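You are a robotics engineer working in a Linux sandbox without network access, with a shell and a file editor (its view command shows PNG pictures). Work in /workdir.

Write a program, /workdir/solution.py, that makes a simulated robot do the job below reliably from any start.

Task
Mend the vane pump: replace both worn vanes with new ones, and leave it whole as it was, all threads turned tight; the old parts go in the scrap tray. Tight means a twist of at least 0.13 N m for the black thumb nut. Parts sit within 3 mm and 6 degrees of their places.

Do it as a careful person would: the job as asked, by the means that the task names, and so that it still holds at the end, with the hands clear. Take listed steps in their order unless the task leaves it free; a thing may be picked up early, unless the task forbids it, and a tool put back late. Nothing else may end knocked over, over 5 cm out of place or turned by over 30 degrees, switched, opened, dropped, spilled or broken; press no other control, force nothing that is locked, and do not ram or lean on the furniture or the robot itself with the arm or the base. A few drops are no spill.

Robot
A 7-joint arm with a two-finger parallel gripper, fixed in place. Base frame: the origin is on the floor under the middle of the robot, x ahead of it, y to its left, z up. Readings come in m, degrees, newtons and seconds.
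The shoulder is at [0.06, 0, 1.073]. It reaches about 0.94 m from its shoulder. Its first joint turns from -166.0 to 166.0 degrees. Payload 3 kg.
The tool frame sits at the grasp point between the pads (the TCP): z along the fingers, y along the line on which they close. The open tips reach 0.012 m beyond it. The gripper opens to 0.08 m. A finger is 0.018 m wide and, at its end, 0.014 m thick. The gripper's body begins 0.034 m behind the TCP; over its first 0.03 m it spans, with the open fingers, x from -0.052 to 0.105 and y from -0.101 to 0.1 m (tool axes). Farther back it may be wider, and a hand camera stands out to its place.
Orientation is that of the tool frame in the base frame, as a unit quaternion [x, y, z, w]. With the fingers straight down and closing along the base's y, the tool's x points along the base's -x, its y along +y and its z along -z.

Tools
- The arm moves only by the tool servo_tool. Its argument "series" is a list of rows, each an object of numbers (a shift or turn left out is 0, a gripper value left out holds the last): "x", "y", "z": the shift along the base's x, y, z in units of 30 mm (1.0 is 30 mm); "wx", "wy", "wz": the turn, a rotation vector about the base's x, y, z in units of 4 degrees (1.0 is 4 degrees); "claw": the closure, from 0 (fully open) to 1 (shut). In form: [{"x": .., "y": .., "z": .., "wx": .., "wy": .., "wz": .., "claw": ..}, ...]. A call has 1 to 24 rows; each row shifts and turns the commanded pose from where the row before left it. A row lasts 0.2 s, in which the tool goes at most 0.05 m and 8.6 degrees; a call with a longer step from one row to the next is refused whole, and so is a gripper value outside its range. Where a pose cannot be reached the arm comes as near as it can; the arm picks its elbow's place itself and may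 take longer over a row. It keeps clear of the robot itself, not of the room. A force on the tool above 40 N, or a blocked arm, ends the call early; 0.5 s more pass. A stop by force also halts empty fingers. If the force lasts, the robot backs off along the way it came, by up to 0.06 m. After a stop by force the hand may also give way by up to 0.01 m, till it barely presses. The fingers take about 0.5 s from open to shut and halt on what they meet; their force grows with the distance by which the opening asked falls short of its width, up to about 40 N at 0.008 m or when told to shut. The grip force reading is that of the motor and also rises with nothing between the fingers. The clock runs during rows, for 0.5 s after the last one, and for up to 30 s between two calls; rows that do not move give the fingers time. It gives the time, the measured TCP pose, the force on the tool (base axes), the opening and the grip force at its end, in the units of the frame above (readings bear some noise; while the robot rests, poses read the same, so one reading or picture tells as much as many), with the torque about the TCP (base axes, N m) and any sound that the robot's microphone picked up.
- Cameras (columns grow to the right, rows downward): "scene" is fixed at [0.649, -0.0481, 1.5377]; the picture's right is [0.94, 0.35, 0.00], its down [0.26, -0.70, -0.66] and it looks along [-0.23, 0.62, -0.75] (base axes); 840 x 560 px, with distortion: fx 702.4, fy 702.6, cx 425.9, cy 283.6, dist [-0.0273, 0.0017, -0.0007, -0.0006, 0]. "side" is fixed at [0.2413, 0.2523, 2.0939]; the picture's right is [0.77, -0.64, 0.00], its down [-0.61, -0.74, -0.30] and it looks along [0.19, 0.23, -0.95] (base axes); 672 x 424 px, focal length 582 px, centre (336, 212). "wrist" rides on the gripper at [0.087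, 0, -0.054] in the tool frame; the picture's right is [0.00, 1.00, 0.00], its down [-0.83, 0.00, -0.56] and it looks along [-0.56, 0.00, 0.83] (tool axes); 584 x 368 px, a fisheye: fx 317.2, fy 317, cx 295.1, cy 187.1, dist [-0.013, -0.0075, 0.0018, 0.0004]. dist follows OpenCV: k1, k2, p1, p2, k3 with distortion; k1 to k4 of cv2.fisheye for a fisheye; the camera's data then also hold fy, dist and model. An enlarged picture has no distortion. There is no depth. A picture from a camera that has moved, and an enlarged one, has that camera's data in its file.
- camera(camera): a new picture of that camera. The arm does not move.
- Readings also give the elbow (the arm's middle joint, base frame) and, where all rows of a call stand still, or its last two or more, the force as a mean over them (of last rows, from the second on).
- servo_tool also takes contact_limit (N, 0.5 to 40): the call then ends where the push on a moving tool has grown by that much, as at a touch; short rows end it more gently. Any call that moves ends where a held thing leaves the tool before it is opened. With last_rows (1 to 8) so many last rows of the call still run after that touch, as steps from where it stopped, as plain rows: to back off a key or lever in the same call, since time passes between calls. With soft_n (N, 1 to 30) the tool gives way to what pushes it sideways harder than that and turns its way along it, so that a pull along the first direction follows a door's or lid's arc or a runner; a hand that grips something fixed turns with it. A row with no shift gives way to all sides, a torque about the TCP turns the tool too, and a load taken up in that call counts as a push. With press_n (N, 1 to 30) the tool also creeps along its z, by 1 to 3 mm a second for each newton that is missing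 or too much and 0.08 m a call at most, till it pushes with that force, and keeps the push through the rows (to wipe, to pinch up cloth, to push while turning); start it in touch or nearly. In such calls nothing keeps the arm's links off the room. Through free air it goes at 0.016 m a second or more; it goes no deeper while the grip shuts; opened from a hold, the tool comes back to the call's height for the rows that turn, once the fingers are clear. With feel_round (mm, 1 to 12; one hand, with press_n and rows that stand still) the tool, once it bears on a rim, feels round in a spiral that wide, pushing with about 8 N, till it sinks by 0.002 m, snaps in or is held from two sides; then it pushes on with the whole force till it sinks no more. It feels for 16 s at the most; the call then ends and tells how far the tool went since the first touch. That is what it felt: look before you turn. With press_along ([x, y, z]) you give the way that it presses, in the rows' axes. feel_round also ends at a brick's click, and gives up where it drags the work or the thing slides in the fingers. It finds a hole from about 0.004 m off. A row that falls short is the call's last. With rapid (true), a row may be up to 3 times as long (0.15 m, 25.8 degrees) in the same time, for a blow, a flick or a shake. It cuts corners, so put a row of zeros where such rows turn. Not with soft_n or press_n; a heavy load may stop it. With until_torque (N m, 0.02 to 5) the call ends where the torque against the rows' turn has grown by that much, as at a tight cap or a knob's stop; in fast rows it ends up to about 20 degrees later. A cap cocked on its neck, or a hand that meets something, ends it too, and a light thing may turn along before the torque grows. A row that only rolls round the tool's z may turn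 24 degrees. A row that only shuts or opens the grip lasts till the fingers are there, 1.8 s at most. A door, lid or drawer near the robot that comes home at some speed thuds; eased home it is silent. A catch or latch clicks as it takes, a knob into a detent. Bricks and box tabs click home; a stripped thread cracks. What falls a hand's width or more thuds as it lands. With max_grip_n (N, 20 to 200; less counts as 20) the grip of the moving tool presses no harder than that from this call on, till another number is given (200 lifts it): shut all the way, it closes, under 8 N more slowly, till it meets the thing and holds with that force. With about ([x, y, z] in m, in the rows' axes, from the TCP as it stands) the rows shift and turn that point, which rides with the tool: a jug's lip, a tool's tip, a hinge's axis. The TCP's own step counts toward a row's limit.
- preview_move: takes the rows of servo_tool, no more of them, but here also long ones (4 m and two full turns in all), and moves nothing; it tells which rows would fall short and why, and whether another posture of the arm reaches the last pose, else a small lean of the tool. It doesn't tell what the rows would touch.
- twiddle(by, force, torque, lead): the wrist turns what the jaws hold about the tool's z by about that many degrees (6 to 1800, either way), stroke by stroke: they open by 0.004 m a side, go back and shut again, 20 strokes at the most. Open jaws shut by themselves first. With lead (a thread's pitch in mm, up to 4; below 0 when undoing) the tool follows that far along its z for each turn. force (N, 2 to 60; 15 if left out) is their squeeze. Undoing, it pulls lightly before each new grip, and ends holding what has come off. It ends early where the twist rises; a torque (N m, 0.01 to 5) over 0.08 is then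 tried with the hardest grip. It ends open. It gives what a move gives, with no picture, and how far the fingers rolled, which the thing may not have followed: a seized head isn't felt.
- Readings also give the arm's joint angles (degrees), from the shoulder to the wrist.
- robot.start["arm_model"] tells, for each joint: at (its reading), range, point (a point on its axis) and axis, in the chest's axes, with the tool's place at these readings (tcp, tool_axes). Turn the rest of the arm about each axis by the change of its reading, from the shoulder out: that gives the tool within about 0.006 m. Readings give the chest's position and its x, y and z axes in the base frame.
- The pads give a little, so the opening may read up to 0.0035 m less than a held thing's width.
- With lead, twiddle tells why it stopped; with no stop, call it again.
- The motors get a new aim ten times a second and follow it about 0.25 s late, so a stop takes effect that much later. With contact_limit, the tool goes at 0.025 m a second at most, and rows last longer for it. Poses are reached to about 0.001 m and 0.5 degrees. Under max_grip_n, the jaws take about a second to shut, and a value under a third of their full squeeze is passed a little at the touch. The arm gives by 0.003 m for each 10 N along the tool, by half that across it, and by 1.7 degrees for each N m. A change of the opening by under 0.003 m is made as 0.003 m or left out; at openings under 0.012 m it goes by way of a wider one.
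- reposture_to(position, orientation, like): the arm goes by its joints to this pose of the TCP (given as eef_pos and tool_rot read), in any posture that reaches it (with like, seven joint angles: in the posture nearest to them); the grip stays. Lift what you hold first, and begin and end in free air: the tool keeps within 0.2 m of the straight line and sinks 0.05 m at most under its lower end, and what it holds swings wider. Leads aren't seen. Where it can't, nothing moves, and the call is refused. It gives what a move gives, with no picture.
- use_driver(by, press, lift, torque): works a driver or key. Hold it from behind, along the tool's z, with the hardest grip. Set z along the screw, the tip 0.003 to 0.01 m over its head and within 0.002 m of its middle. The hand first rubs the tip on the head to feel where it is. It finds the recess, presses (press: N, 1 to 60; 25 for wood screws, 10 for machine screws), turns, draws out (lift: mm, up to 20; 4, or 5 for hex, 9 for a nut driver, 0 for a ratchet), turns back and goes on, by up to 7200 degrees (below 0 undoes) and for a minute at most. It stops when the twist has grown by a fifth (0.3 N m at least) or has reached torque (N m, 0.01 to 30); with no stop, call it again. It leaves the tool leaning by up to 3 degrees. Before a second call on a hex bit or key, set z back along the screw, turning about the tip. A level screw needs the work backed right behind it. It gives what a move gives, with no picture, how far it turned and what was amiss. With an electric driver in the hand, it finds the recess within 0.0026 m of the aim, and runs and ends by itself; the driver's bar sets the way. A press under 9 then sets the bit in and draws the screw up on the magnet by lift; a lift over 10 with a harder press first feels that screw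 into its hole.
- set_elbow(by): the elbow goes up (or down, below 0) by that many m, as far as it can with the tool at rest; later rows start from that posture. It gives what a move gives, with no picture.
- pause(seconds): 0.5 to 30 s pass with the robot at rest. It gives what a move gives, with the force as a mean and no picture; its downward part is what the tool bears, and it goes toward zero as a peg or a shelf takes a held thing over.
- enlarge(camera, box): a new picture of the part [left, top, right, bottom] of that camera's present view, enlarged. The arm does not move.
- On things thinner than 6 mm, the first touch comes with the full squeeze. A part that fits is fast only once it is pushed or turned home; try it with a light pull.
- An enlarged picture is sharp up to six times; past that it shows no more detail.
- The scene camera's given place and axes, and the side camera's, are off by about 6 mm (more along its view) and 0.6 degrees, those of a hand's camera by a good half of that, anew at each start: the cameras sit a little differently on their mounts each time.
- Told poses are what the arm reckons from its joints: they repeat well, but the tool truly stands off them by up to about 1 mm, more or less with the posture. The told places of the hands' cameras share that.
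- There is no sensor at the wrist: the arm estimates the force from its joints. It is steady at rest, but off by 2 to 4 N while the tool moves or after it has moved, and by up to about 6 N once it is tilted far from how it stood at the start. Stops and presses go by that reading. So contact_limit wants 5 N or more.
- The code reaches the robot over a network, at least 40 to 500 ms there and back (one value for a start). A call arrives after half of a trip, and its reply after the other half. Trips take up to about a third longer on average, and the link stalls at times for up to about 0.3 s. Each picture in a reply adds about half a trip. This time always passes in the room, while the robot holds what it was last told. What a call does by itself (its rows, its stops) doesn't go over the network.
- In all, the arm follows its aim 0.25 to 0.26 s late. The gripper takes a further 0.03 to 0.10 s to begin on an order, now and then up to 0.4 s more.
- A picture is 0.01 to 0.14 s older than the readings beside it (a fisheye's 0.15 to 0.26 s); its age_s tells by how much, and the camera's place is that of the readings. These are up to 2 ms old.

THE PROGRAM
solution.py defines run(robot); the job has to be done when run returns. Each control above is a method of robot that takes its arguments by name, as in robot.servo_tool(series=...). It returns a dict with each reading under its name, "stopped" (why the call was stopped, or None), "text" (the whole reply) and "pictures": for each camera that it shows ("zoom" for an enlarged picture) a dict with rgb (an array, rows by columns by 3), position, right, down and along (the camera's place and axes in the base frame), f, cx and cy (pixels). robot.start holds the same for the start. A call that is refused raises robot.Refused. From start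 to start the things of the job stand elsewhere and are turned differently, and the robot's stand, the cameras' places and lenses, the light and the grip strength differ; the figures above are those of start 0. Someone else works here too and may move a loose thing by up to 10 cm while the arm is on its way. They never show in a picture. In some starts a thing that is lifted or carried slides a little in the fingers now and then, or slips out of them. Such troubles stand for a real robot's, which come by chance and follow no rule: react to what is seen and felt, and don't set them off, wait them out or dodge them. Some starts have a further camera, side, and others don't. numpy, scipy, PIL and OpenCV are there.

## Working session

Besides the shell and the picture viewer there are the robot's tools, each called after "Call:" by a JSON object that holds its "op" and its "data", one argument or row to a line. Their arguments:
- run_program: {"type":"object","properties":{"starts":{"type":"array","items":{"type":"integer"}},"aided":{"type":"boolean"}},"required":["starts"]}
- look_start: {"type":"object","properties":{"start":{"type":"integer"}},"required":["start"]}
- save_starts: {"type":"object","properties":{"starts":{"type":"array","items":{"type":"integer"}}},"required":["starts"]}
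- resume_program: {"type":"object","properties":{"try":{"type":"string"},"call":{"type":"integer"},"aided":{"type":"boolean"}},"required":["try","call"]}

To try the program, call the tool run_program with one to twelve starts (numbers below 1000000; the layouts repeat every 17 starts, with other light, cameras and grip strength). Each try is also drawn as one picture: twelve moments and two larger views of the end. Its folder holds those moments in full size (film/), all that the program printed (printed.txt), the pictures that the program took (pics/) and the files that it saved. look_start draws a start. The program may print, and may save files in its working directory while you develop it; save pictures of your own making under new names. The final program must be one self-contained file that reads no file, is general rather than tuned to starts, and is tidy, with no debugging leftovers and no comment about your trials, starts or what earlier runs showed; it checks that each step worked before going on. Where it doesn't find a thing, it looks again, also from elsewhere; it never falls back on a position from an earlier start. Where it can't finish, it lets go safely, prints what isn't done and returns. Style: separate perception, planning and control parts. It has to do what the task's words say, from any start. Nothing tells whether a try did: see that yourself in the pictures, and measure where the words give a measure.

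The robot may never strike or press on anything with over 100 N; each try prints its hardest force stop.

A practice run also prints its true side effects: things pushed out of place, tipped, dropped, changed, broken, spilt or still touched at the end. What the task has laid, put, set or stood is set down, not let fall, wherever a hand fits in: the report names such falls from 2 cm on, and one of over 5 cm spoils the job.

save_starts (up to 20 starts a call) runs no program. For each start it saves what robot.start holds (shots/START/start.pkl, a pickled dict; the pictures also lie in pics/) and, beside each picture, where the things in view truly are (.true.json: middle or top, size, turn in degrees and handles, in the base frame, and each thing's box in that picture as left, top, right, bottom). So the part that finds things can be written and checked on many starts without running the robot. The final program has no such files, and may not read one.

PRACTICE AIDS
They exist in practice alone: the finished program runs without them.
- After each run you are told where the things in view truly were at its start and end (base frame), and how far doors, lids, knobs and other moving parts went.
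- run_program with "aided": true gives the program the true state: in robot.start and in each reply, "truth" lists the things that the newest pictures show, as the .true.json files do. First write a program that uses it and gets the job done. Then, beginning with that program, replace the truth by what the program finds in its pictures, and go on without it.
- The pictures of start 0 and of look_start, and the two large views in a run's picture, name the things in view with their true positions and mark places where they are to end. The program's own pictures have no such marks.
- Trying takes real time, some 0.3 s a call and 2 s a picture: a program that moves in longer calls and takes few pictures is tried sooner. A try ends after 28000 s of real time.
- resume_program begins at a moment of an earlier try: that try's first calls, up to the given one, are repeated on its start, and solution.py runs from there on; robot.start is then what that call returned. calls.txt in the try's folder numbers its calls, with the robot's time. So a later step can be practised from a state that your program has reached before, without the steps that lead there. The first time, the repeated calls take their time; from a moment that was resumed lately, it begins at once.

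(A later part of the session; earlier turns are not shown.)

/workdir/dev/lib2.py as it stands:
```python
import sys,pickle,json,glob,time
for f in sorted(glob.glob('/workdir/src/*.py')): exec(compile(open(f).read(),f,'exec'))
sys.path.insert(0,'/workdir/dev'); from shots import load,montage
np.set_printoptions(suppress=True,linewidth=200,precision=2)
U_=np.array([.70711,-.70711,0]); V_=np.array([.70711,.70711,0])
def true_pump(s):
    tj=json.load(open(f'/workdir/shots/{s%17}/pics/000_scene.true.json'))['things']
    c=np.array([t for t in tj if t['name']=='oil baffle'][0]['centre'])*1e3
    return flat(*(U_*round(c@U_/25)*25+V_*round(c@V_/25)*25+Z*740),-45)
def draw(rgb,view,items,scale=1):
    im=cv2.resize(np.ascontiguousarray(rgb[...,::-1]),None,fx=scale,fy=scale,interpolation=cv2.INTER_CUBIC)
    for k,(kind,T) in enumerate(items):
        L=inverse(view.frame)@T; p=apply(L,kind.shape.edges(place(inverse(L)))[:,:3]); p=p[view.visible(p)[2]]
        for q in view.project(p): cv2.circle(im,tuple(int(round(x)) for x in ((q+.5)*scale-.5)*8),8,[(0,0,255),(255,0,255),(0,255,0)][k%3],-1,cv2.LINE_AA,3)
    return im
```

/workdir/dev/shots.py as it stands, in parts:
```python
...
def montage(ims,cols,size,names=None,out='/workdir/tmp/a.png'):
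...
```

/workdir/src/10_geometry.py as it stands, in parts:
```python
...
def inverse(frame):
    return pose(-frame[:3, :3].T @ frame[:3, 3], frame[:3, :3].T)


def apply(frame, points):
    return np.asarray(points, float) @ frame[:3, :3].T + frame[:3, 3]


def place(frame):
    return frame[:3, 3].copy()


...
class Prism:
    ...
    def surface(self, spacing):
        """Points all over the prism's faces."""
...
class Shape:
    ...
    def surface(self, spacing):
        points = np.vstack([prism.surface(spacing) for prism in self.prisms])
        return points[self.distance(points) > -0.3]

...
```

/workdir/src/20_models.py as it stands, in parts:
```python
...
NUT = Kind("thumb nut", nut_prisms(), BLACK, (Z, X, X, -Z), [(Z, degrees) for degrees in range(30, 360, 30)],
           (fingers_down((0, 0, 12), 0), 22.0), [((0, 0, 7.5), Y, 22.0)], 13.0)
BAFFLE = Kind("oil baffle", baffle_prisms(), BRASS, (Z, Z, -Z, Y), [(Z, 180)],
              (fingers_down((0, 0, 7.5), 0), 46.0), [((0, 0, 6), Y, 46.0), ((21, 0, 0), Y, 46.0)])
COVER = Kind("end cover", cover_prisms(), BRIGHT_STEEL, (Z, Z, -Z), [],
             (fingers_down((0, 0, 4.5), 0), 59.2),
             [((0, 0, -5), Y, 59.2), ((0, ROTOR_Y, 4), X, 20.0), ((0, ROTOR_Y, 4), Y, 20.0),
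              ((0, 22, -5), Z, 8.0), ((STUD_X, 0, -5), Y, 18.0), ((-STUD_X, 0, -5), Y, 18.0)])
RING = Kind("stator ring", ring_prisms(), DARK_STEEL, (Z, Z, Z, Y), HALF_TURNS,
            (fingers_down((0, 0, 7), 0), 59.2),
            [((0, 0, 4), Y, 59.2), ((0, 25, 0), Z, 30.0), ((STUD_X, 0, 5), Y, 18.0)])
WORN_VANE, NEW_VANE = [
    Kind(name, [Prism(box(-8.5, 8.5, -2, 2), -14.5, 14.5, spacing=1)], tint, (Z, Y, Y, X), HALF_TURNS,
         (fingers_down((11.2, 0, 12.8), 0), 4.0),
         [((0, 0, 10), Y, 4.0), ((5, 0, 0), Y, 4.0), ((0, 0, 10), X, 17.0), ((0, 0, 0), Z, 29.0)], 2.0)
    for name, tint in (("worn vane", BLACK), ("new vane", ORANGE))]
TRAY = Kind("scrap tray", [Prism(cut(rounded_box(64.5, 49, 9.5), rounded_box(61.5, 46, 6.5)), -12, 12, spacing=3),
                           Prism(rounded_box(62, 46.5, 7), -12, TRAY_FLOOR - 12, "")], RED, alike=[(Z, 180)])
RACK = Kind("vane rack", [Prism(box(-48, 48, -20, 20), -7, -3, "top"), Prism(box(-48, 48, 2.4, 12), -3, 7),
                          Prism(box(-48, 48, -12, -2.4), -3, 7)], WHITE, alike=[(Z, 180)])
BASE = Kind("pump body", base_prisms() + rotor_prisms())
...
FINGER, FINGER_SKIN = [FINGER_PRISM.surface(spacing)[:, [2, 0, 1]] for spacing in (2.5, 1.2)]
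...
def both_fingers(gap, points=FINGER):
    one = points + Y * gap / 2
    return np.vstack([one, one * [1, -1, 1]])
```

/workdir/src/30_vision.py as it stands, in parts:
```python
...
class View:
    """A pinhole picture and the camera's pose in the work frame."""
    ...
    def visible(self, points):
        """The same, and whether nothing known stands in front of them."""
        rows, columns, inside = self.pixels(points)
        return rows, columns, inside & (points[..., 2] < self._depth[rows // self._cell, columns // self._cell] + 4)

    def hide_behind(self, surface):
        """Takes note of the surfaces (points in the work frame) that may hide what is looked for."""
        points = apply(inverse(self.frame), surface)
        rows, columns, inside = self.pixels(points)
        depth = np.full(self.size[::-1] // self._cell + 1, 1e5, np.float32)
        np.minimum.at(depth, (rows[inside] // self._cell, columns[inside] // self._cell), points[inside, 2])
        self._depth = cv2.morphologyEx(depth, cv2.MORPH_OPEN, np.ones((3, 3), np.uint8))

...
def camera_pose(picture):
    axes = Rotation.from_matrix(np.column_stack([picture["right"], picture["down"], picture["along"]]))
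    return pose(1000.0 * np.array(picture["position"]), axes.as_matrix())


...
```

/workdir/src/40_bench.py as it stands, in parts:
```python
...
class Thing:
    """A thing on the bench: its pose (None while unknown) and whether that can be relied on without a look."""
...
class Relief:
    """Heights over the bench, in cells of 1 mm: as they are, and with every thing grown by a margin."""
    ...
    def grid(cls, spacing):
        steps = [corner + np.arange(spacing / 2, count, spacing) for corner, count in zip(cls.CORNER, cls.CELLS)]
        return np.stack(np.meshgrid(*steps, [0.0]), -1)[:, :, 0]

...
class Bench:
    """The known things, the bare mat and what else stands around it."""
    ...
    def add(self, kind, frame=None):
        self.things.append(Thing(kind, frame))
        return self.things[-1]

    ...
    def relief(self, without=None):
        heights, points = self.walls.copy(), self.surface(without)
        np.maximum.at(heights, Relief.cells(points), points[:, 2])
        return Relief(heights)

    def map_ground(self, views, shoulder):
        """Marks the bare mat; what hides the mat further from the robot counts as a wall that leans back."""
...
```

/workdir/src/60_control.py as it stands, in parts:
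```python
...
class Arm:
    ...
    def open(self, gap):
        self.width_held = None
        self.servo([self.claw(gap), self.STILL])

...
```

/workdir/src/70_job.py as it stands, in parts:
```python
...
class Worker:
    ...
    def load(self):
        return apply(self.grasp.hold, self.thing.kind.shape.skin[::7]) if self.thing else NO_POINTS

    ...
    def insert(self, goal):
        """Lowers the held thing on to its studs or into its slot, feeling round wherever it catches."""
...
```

```bash
cd /workdir && awk '/PUT \[152.0, 88.0/,/STEP take a thumb nut off t=200/' runs/011_start8/log.txt | cut -c1-330; awk '/PUT \[88.0, 152.0, 24.0\] h=0 z=\[0.0, 0.0, -1.0\] thing \[87.8/,/RELEASE/' runs/011_start8/log.txt | cut -c1-330; python dev/shots.py 011_start8 4,5,6,33 2 700
```

```text
  PUT [152.0, 88.0, 24.0] h=0 z=[0.0, 0.0, -1.0] thing [152.0, 88.0, 12.0] h=0 z=[0.0, 0.0, 1.0]
    #69 servo_11 t=186.4 [152.2, 88.1, 57.0] h=-0 z=[0.0, 0.01, -1.0] F=[-1.9, -5.8, 5.7] T=0.04 gap=21.2 q=[29, 37, 14, 110, -16, 33, -79]  
    #70 servo_7 t=187.4 [151.7, 88.2, 56.3] h=-0 z=[-0.0, 0.01, -1.0] F=[1.5, -1.1, 0.3] T=-0.03 gap=21.2 q=[29, 37, 15, 110, -16, 33, -79] {'contact_limit': 7} stopped in row 2: the force on the tool changed by as much as was asked; the commanded pose now lies on the row's line, as far along as the tool got
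Trouble in the step 'take a thumb nut off': something lies where it was to be put.
    #71 servo_2 t=188.4 [151.7, 88.2, 60.7] h=-0 z=[-0.0, 0.0, -1.0] F=[2.5, -1.1, -1.8] T=-0.1 gap=21.2 q=[28, 36, 15, 110, -15, 34, -80] {'contact_limit': 20} 
  PUT [88.0, 152.0, 24.0] h=0 z=[0.0, 0.0, -1.0] thing [88.0, 152.0, 12.0] h=0 z=[0.0, 0.0, 1.0]
    #72 servo_9 t=189.8 [149.1, 91.7, 61.0] h=-0 z=[-0.0, 0.01, -1.0] F=[0.8, -0.7, -1.3] T=-0.02 gap=21.2 q=[29, 37, 15, 109, -16, 34, -79]  stopped in row 4: the force on the tool passed its limit at 40 N (the readings are from after the stop); the commanded pose is now the measured one
    #73 servo_16 t=191.0 [148.9, 92.4, 58.3] h=-0 z=[-0.0, 0.02, -1.0] F=[-0.9, -1.3, -0.7] T=0.01 gap=21.2 q=[29, 37, 15, 110, -16, 33, -79] {'contact_limit': 8} stopped in row 3: the force on the tool changed by as much as was asked; the commanded pose now lies on the row's line, as far along as the tool got
  RELEASE [148.9, 92.6, 46.3] h=-0 z=[0.0, -0.02, 1.0]
    #74 servo_2 t=192.2 [148.6, 91.8, 58.0] h=-0 z=[-0.01, 0.01, -1.0] F=[-1.2, 0.7, -0.9] T=-0.01 gap=42.2 q=[28, 37, 15, 109, -15, 34, -79]  
    #75 servo_4 t=193.6 [148.9, 91.6, 76.6] h=-0 z=[-0.01, 0.01, -1.0] F=[0.7, -1.6, -0.3] T=-0.09 gap=42.2 q=[28, 35, 16, 110, -15, 36, -80] {'contact_limit': 20} 
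    #76 servo_8 t=196.1 [145.7, 93.4, 116.4] h=0 z=[0.0, -0.0, -1.0] F=[0.7, -1.8, -1.2] T=-0.13 gap=80.0 q=[27, 31, 17, 110, -14, 41, -80]  
    #77 picture 13 inspect thumb nut {'camera': 'wrist', 'box': [208, 99, 383, 274]}
    #78 servo_16 t=200.1 [148.3, 95.6, 116.3] h=-80 z=[0.0, -0.0, -1.0] F=[0.6, -0.5, -0.8] T=-0.03 gap=80.0 q=[40, 30, 3, 109, -3, 40, -7]  
    #79 picture 14 inspect thumb nut {'camera': 'wrist', 'box': [207, 100, 382, 275]}
  SEARCH thumb nut r25 [([148.0, 93.0, 12.0], 0.81)] cpu 2.3 pic 14
  INSPECT thumb nut 0.81 [148.4, 92.6, 11.9] h=0 z=[0.0, 0.0, 1.0] TRUE err [-0.3, 1.0, 0.5] yaw 123 tilt 0 cpu 2.7 pic 14
 STEP take a thumb nut off t=200.1 #79
  PUT [88.0, 152.0, 24.0] h=0 z=[0.0, 0.0, -1.0] thing [87.8, 152.0, 12.4] h=0 z=[0.0, 0.0, 1.0]
    #115 servo_14 t=304.3 [55.0, 116.3, 75.4] h=0 z=[0.0, 0.01, -1.0] F=[0.6, 0.1, -1.7] T=0.02 gap=21.2 q=[34, 40, 19, 102, -19, 39, -69]  stopped in row 11: the force on the tool passed its limit at 40 N (the readings are from after the stop); the commanded pose is now the measured one
Trouble in the step 'take a thumb nut off': the arm did not get there (stopped in row 11: the force on the tool passed its limit at 40 N (the readings are from after the stop); the commanded pose is now the measured one).
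    #116 servo_2 t=305.3 [54.5, 116.2, 80.7] h=0 z=[0.0, 0.01, -1.0] F=[0.8, 0.7, -1.7] T=-0.09 gap=21.2 q=[34, 39, 19, 102, -19, 40, -69] {'contact_limit': 20} 
  PUT [88.2, 152.0, 23.6] h=0 z=[0.0, 0.0, -1.0] thing [88.0, 152.0, 12.0] h=0 z=[0.0, 0.0, 1.0]
    #117 servo_7 t=306.7 [63.5, 129.7, 82.8] h=1 z=[-0.0, 0.02, -1.0] F=[0.3, -0.4, -0.9] T=0.09 gap=21.2 q=[34, 41, 19, 100, -19, 40, -71]  stopped in row 4: the force on the tool passed its limit at 40 N (the readings are from after the stop); the commanded pose is now the measured one
    #118 servo_21 t=308.1 [63.6, 129.3, 75.2] h=0 z=[0.0, 0.03, -1.0] F=[0.4, 0.3, -0.7] T=-0.21 gap=21.2 q=[34, 41, 19, 100, -20, 39, -70] {'contact_limit': 8} stopped in row 4: the force on the tool changed by as much as was asked; the commanded pose now lies on the row's line, as far along as the tool got
  RELEASE [63.4, 129.6, 63.6] h=0 z=[-0.0, -0.03, 1.0]
```

View /workdir/tmp/a.png

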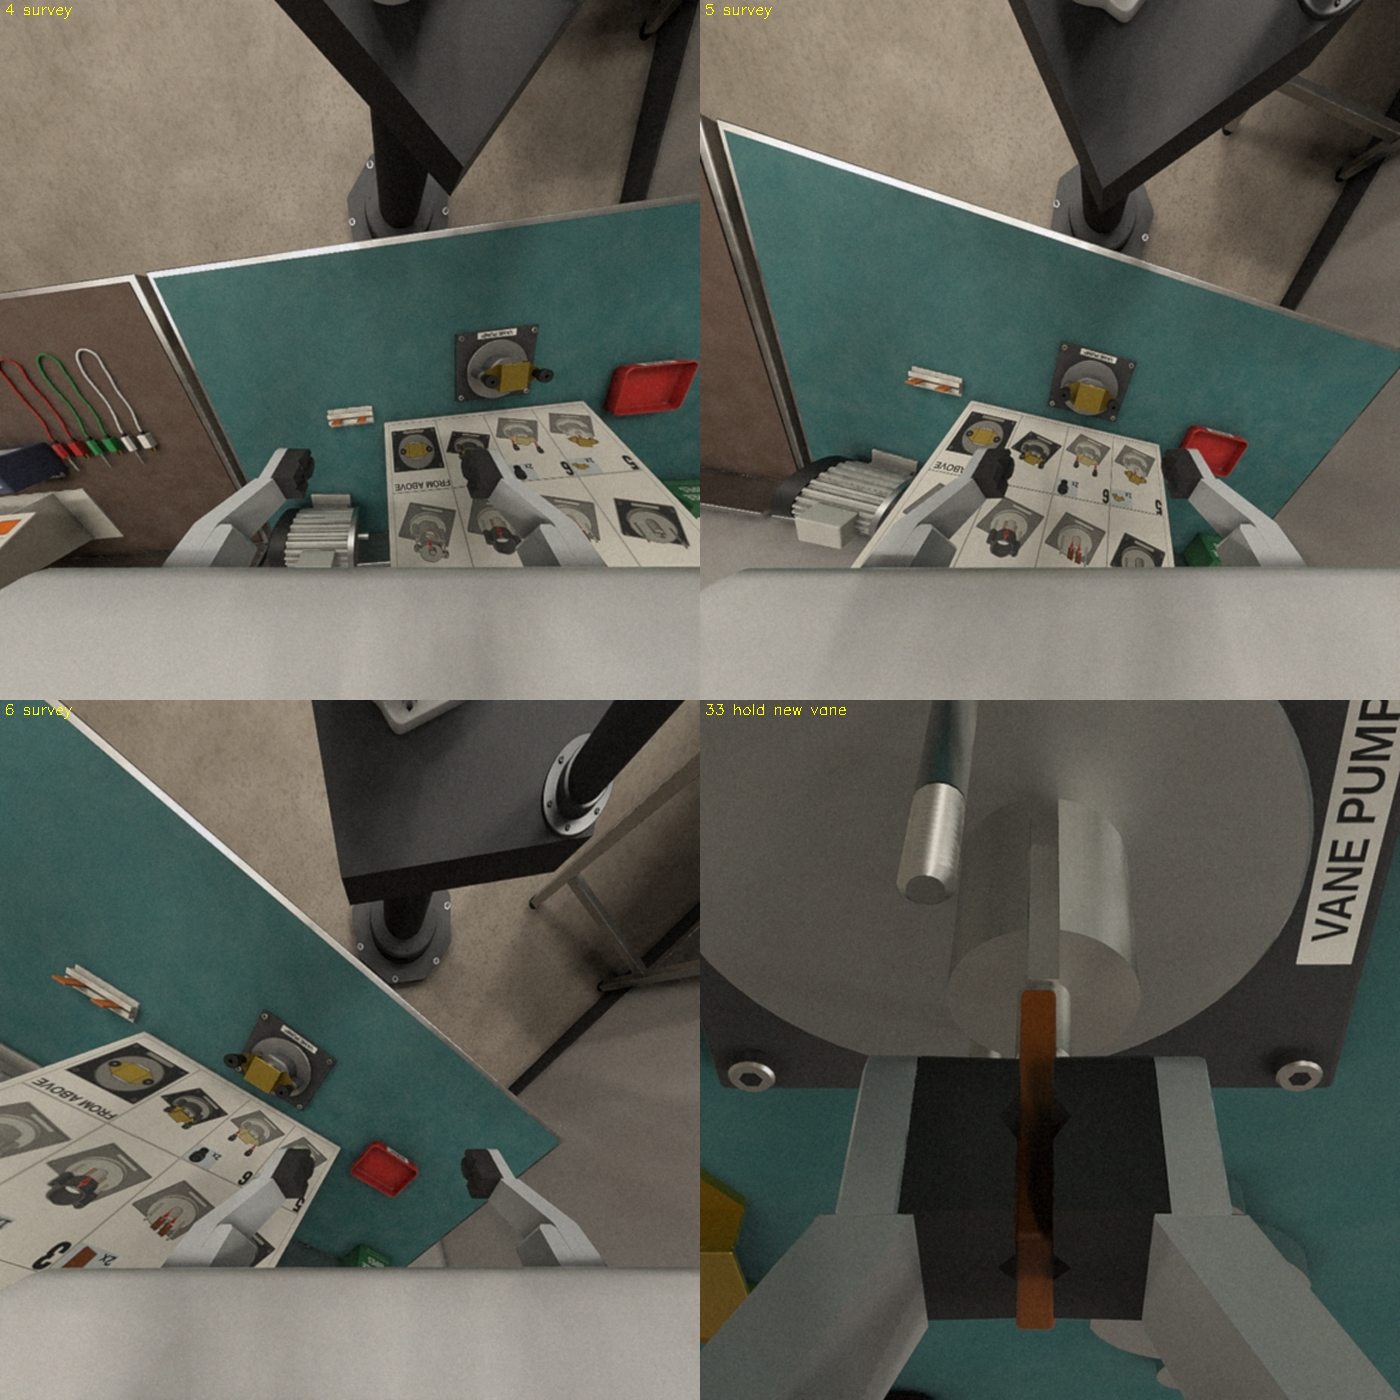

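View /workdir/runs/011_start8/film.png

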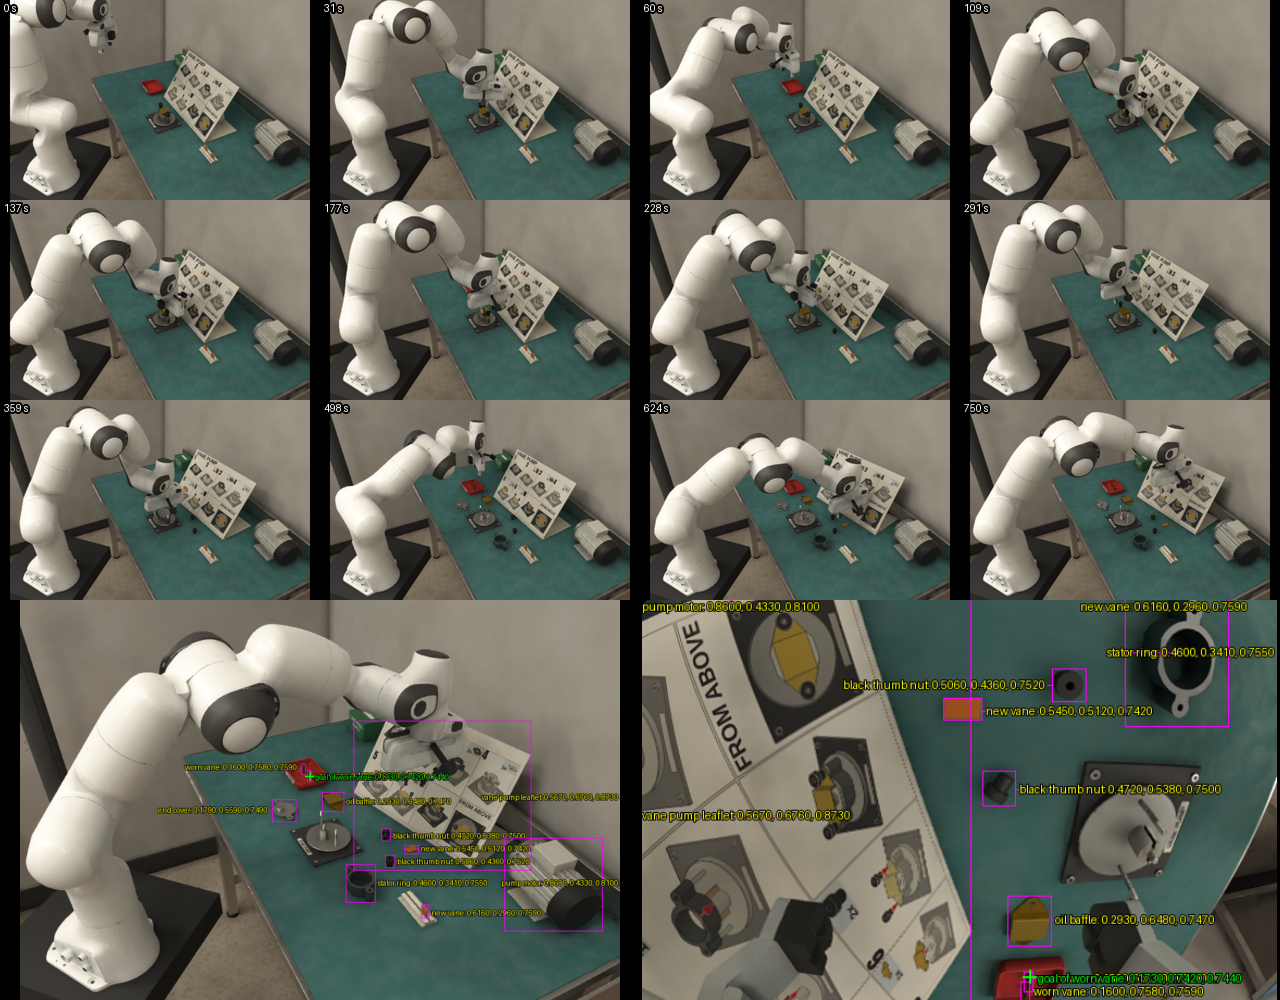

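```bash
cd /workdir && cat > dev/leaf.py <<'EOF'
exec(open('/workdir/dev/lib2.py').read())
L=load('011_start8','.')
seen=set()
for e in L:
    for t in e['truth'] or []:
        if t['name'] not in seen:
            seen.add(t['name']); print(e['k'],{k:v for k,v in t.items() if k!='box'}, apply(inverse(e['origin']),1e3*np.array(t.get('centre',t.get('top')))))
# wall map
b=Bench(); e=L[11]
b.things=[Thing(BASE,np.eye(4))]+[Thing({k.name:k for k in (NUT,BAFFLE,COVER,RING,WORN_VANE,NEW_VANE,TRAY,RACK,BASE)}[n],p) for n,p in e['things'][1:]]
views=[]
for e in L[4:7]:
    v=View(e['pic'],inverse(e['origin'])@camera_pose(e['pic'])@e['error']); v.hide_behind(np.vstack([b.surface(),apply(e['tool'],both_fingers(e['gap'],FINGER_SKIN))])); views.append(v); print(place(v.frame),v.frame[:3,2],v.f,v.size)
b.map_ground(views,e['shoulder'])
im=np.dstack([b.mat*200,np.clip(b.relief().close*2,0,255),np.clip(b.walls*2,0,255)]).astype(np.uint8)[::-1]
G=Relief.grid(2); ims=[im]
for v in views:
    r,c,vis=v.visible(apply(inverse(v.frame),G)); ims.append(((v.tone[r,c]**2)*vis[...,None]).clip(0,255).astype(np.uint8)[::-1,:,::-1])
montage(ims,2,700)
EOF
python dev/leaf.py
```

```text
0 {'name': 'stator ring', 'centre': [0.336, 0.477, 0.771], 'size': [0.102, 0.059, 0.03], 'yaw': -45.0, 'tilt': 0, 'foot_top_z': [0.756, 0.786]} [ 9.41  9.26 34.84]
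0 {'name': 'end cover', 'centre': [0.336, 0.477, 0.795], 'size': [0.102, 0.059, 0.018], 'yaw': -45.0, 'tilt': 0, 'foot_top_z': [0.786, 0.804]} [ 9.41  9.26 58.84]
0 {'name': 'oil baffle', 'centre': [0.336, 0.477, 0.801], 'size': [0.102, 0.046, 0.014], 'yaw': -45.0, 'tilt': 0, 'foot_top_z': [0.794, 0.808]} [ 9.41  9.26 64.84]
0 {'name': 'new vane', 'centre': [0.579, 0.333, 0.759], 'size': [0.017, 0.004, 0.029], 'yaw': -45.0, 'tilt': 0, 'foot_top_z': [0.744, 0.773]} [283.73  76.6   22.84]
0 {'name': 'black thumb nut', 'centre': [0.306, 0.507, 0.808], 'size': [0.022, 0.022, 0.024], 'yaw': -45.0, 'tilt': 0, 'foot_top_z': [0.796, 0.82]} [-33.02   9.67  71.84]
0 {'name': 'scrap tray', 'top': [0.173, 0.742, 0.744], 'size': [0.124, 0.094], 'yaw': -45.0} [-292.52   84.32    7.83]
0 {'name': 'vane pump leaflet', 'centre': [0.483, 0.596, 0.873], 'size': [0.42, 0.193, 0.265], 'yaw': -45.0, 'tilt': 0, 'foot_top_z': [0.74, 1.005]} [ 31.03 197.15 136.83]
7 {'name': 'wipes box', 'centre': [0.276, 1.082, 0.775], 'size': [0.12, 0.09, 0.07], 'yaw': -49.0, 'tilt': 0, 'foot_top_z': [0.74, 0.81]} [-473.57  379.66   34.41]
9 {'name': 'pump motor', 'centre': [0.86, 0.433, 0.81], 'size': [0.206, 0.116, 0.14], 'yaw': -51.0, 'tilt': 0, 'foot_top_z': [0.74, 0.88]} [398.7  342.29  69.42]
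21 {'name': 'worn vane', 'centre': [0.189, 0.728, 0.759], 'size': [0.017, 0.004, 0.029], 'yaw': -45.0, 'tilt': 0, 'foot_top_z': [0.744, 0.773]} [-281.71   69.7    18.4 ]
[194.17 -98.55 357.84] [ 0.04  0.33 -0.94] 152.1 [584 584]
[  29.1  -111.83  358.94] [-0.09  0.32 -0.94] 152.1 [584 584]
[-118.65 -187.09  358.44] [-0.21  0.26 -0.94] 152.1 [584 584]
```

View /workdir/tmp/a.png

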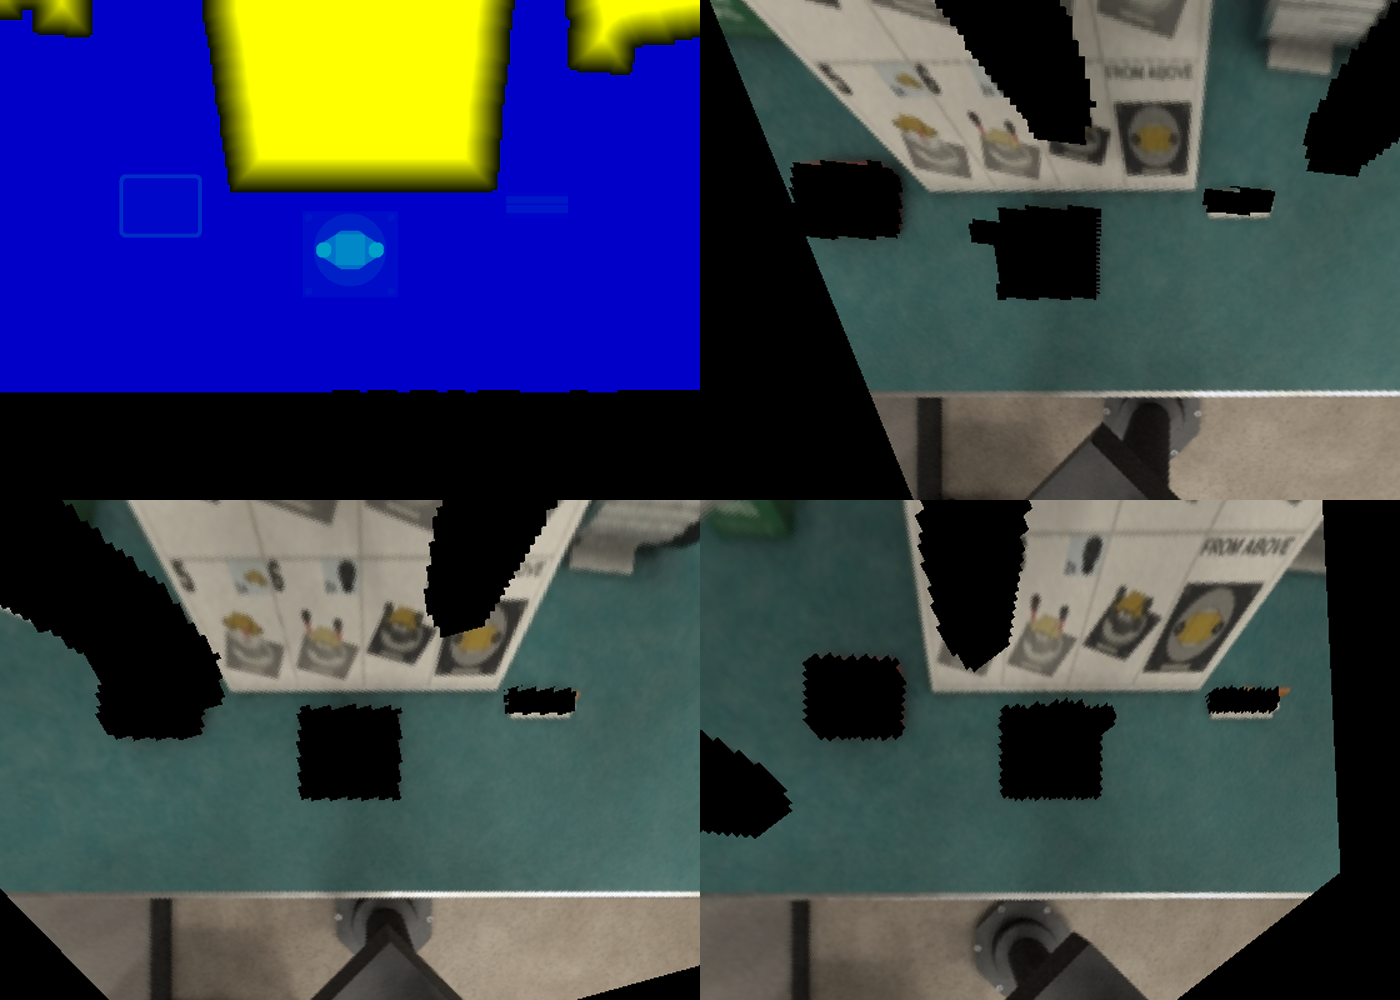

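```bash
cd /workdir && cat > dev/leaf2.py <<'EOF'
import sys; sys.path.insert(0,'/workdir/dev')
from shots import *
for run in sys.argv[1:]:
    last={}
    for e in load(run,'.'):
        for t in e['truth'] or []:
            if any(w in t['name'] for w in ('leaflet','motor','box','tray')):
                k=(t['name'],'top' in t); v=(t.get('centre',t.get('top')),t['yaw'])
                if last.get(k)!=v: print(run,e['k'],e['call'],k[0],v)
                last[k]=v
EOF
python dev/leaf2.py 011_start8 011_start0 011_start2 011_start6; ls runs/011_start8 runs/011_start8/film; cat runs/011_start8/printed.txt | head; python - <<'EOF'
import cv2,glob,numpy as np
f=sorted(glob.glob('/workdir/runs/011_start8/film/*'))
a,b=cv2.imread(f[0]),cv2.imread(f[11]); print(f[0],f[11],a.shape)
cv2.imwrite('/workdir/tmp/a.png',np.hstack([a,b]))
EOF
```

```text
011_start8 0 3 scrap tray ([0.173, 0.742, 0.744], -45.0)
011_start8 0 3 vane pump leaflet ([0.483, 0.596, 0.873], -45.0)
011_start8 0 3 scrap tray ([0.173, 0.742, 0.752], -45.0)
011_start8 7 23 wipes box ([0.276, 1.082, 0.775], -49.0)
011_start8 9 28 pump motor ([0.86, 0.433, 0.81], -51.0)
011_start8 13 77 vane pump leaflet ([0.512, 0.613, 0.873], -39.0)
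011_start8 15 122 vane pump leaflet ([0.54, 0.634, 0.873], -39.0)
011_start8 17 142 vane pump leaflet ([0.541, 0.637, 0.873], -39.0)
011_start8 36 269 vane pump leaflet ([0.555, 0.647, 0.873], -36.0)
011_start8 38 282 vane pump leaflet ([0.566, 0.674, 0.873], -31.0)
011_start8 42 304 vane pump leaflet ([0.566, 0.675, 0.873], -31.0)
011_start8 48 330 vane pump leaflet ([0.567, 0.676, 0.873], -32.0)
011_start0 0 3 scrap tray ([0.322, 0.787, 0.744], -13.0)
011_start0 0 3 scrap tray ([0.322, 0.787, 0.752], -13.0)
011_start0 0 3 vane pump leaflet ([0.627, 0.842, 0.873], -44.0)
011_start0 7 23 wipes box ([0.417, 1.153, 0.775], -49.0)
011_start0 9 28 pump motor ([1.002, 0.504, 0.81], -51.0)
011_start2 0 3 scrap tray ([0.299, 0.649, 0.744], -25.0)
011_start2 0 3 vane pump leaflet ([0.751, 0.649, 0.873], -59.0)
011_start2 0 3 scrap tray ([0.299, 0.649, 0.752], -25.0)
011_start2 9 28 pump motor ([1.072, 0.434, 0.81], -51.0)
011_start6 0 3 scrap tray ([0.288, 0.527, 0.744], -70.0)
011_start6 0 3 vane pump leaflet ([0.69, 0.618, 0.873], -47.0)
011_start6 0 3 scrap tray ([0.288, 0.527, 0.752], -70.0)
011_start6 9 30 pump motor ([1.037, 0.327, 0.81], -51.0)
runs/011_start8:
calls.txt
film
film.png
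log.txt
pics
printed.txt
shots
solution.py

runs/011_start8/film:
00_0s.png
01_31s.png
02_60s.png
03_109s.png
04_137s.png
05_177s.png
06_228s.png
07_291s.png
08_359s.png
09_498s.png
10_624s.png
11_750s.png
Trouble in the step 'put a new vane in the rotor': something is in the way of the fingers.
Trouble in the step 'put a new vane in the rotor': something is in the way of the fingers.
Not done: put a new vane in the rotor; put a new vane in the rotor; push the new vanes home; put the stator ri
/workdir/runs/011_start8/film/00_0s.png /workdir/runs/011_start8/film/11_750s.png (400, 640, 3)
```

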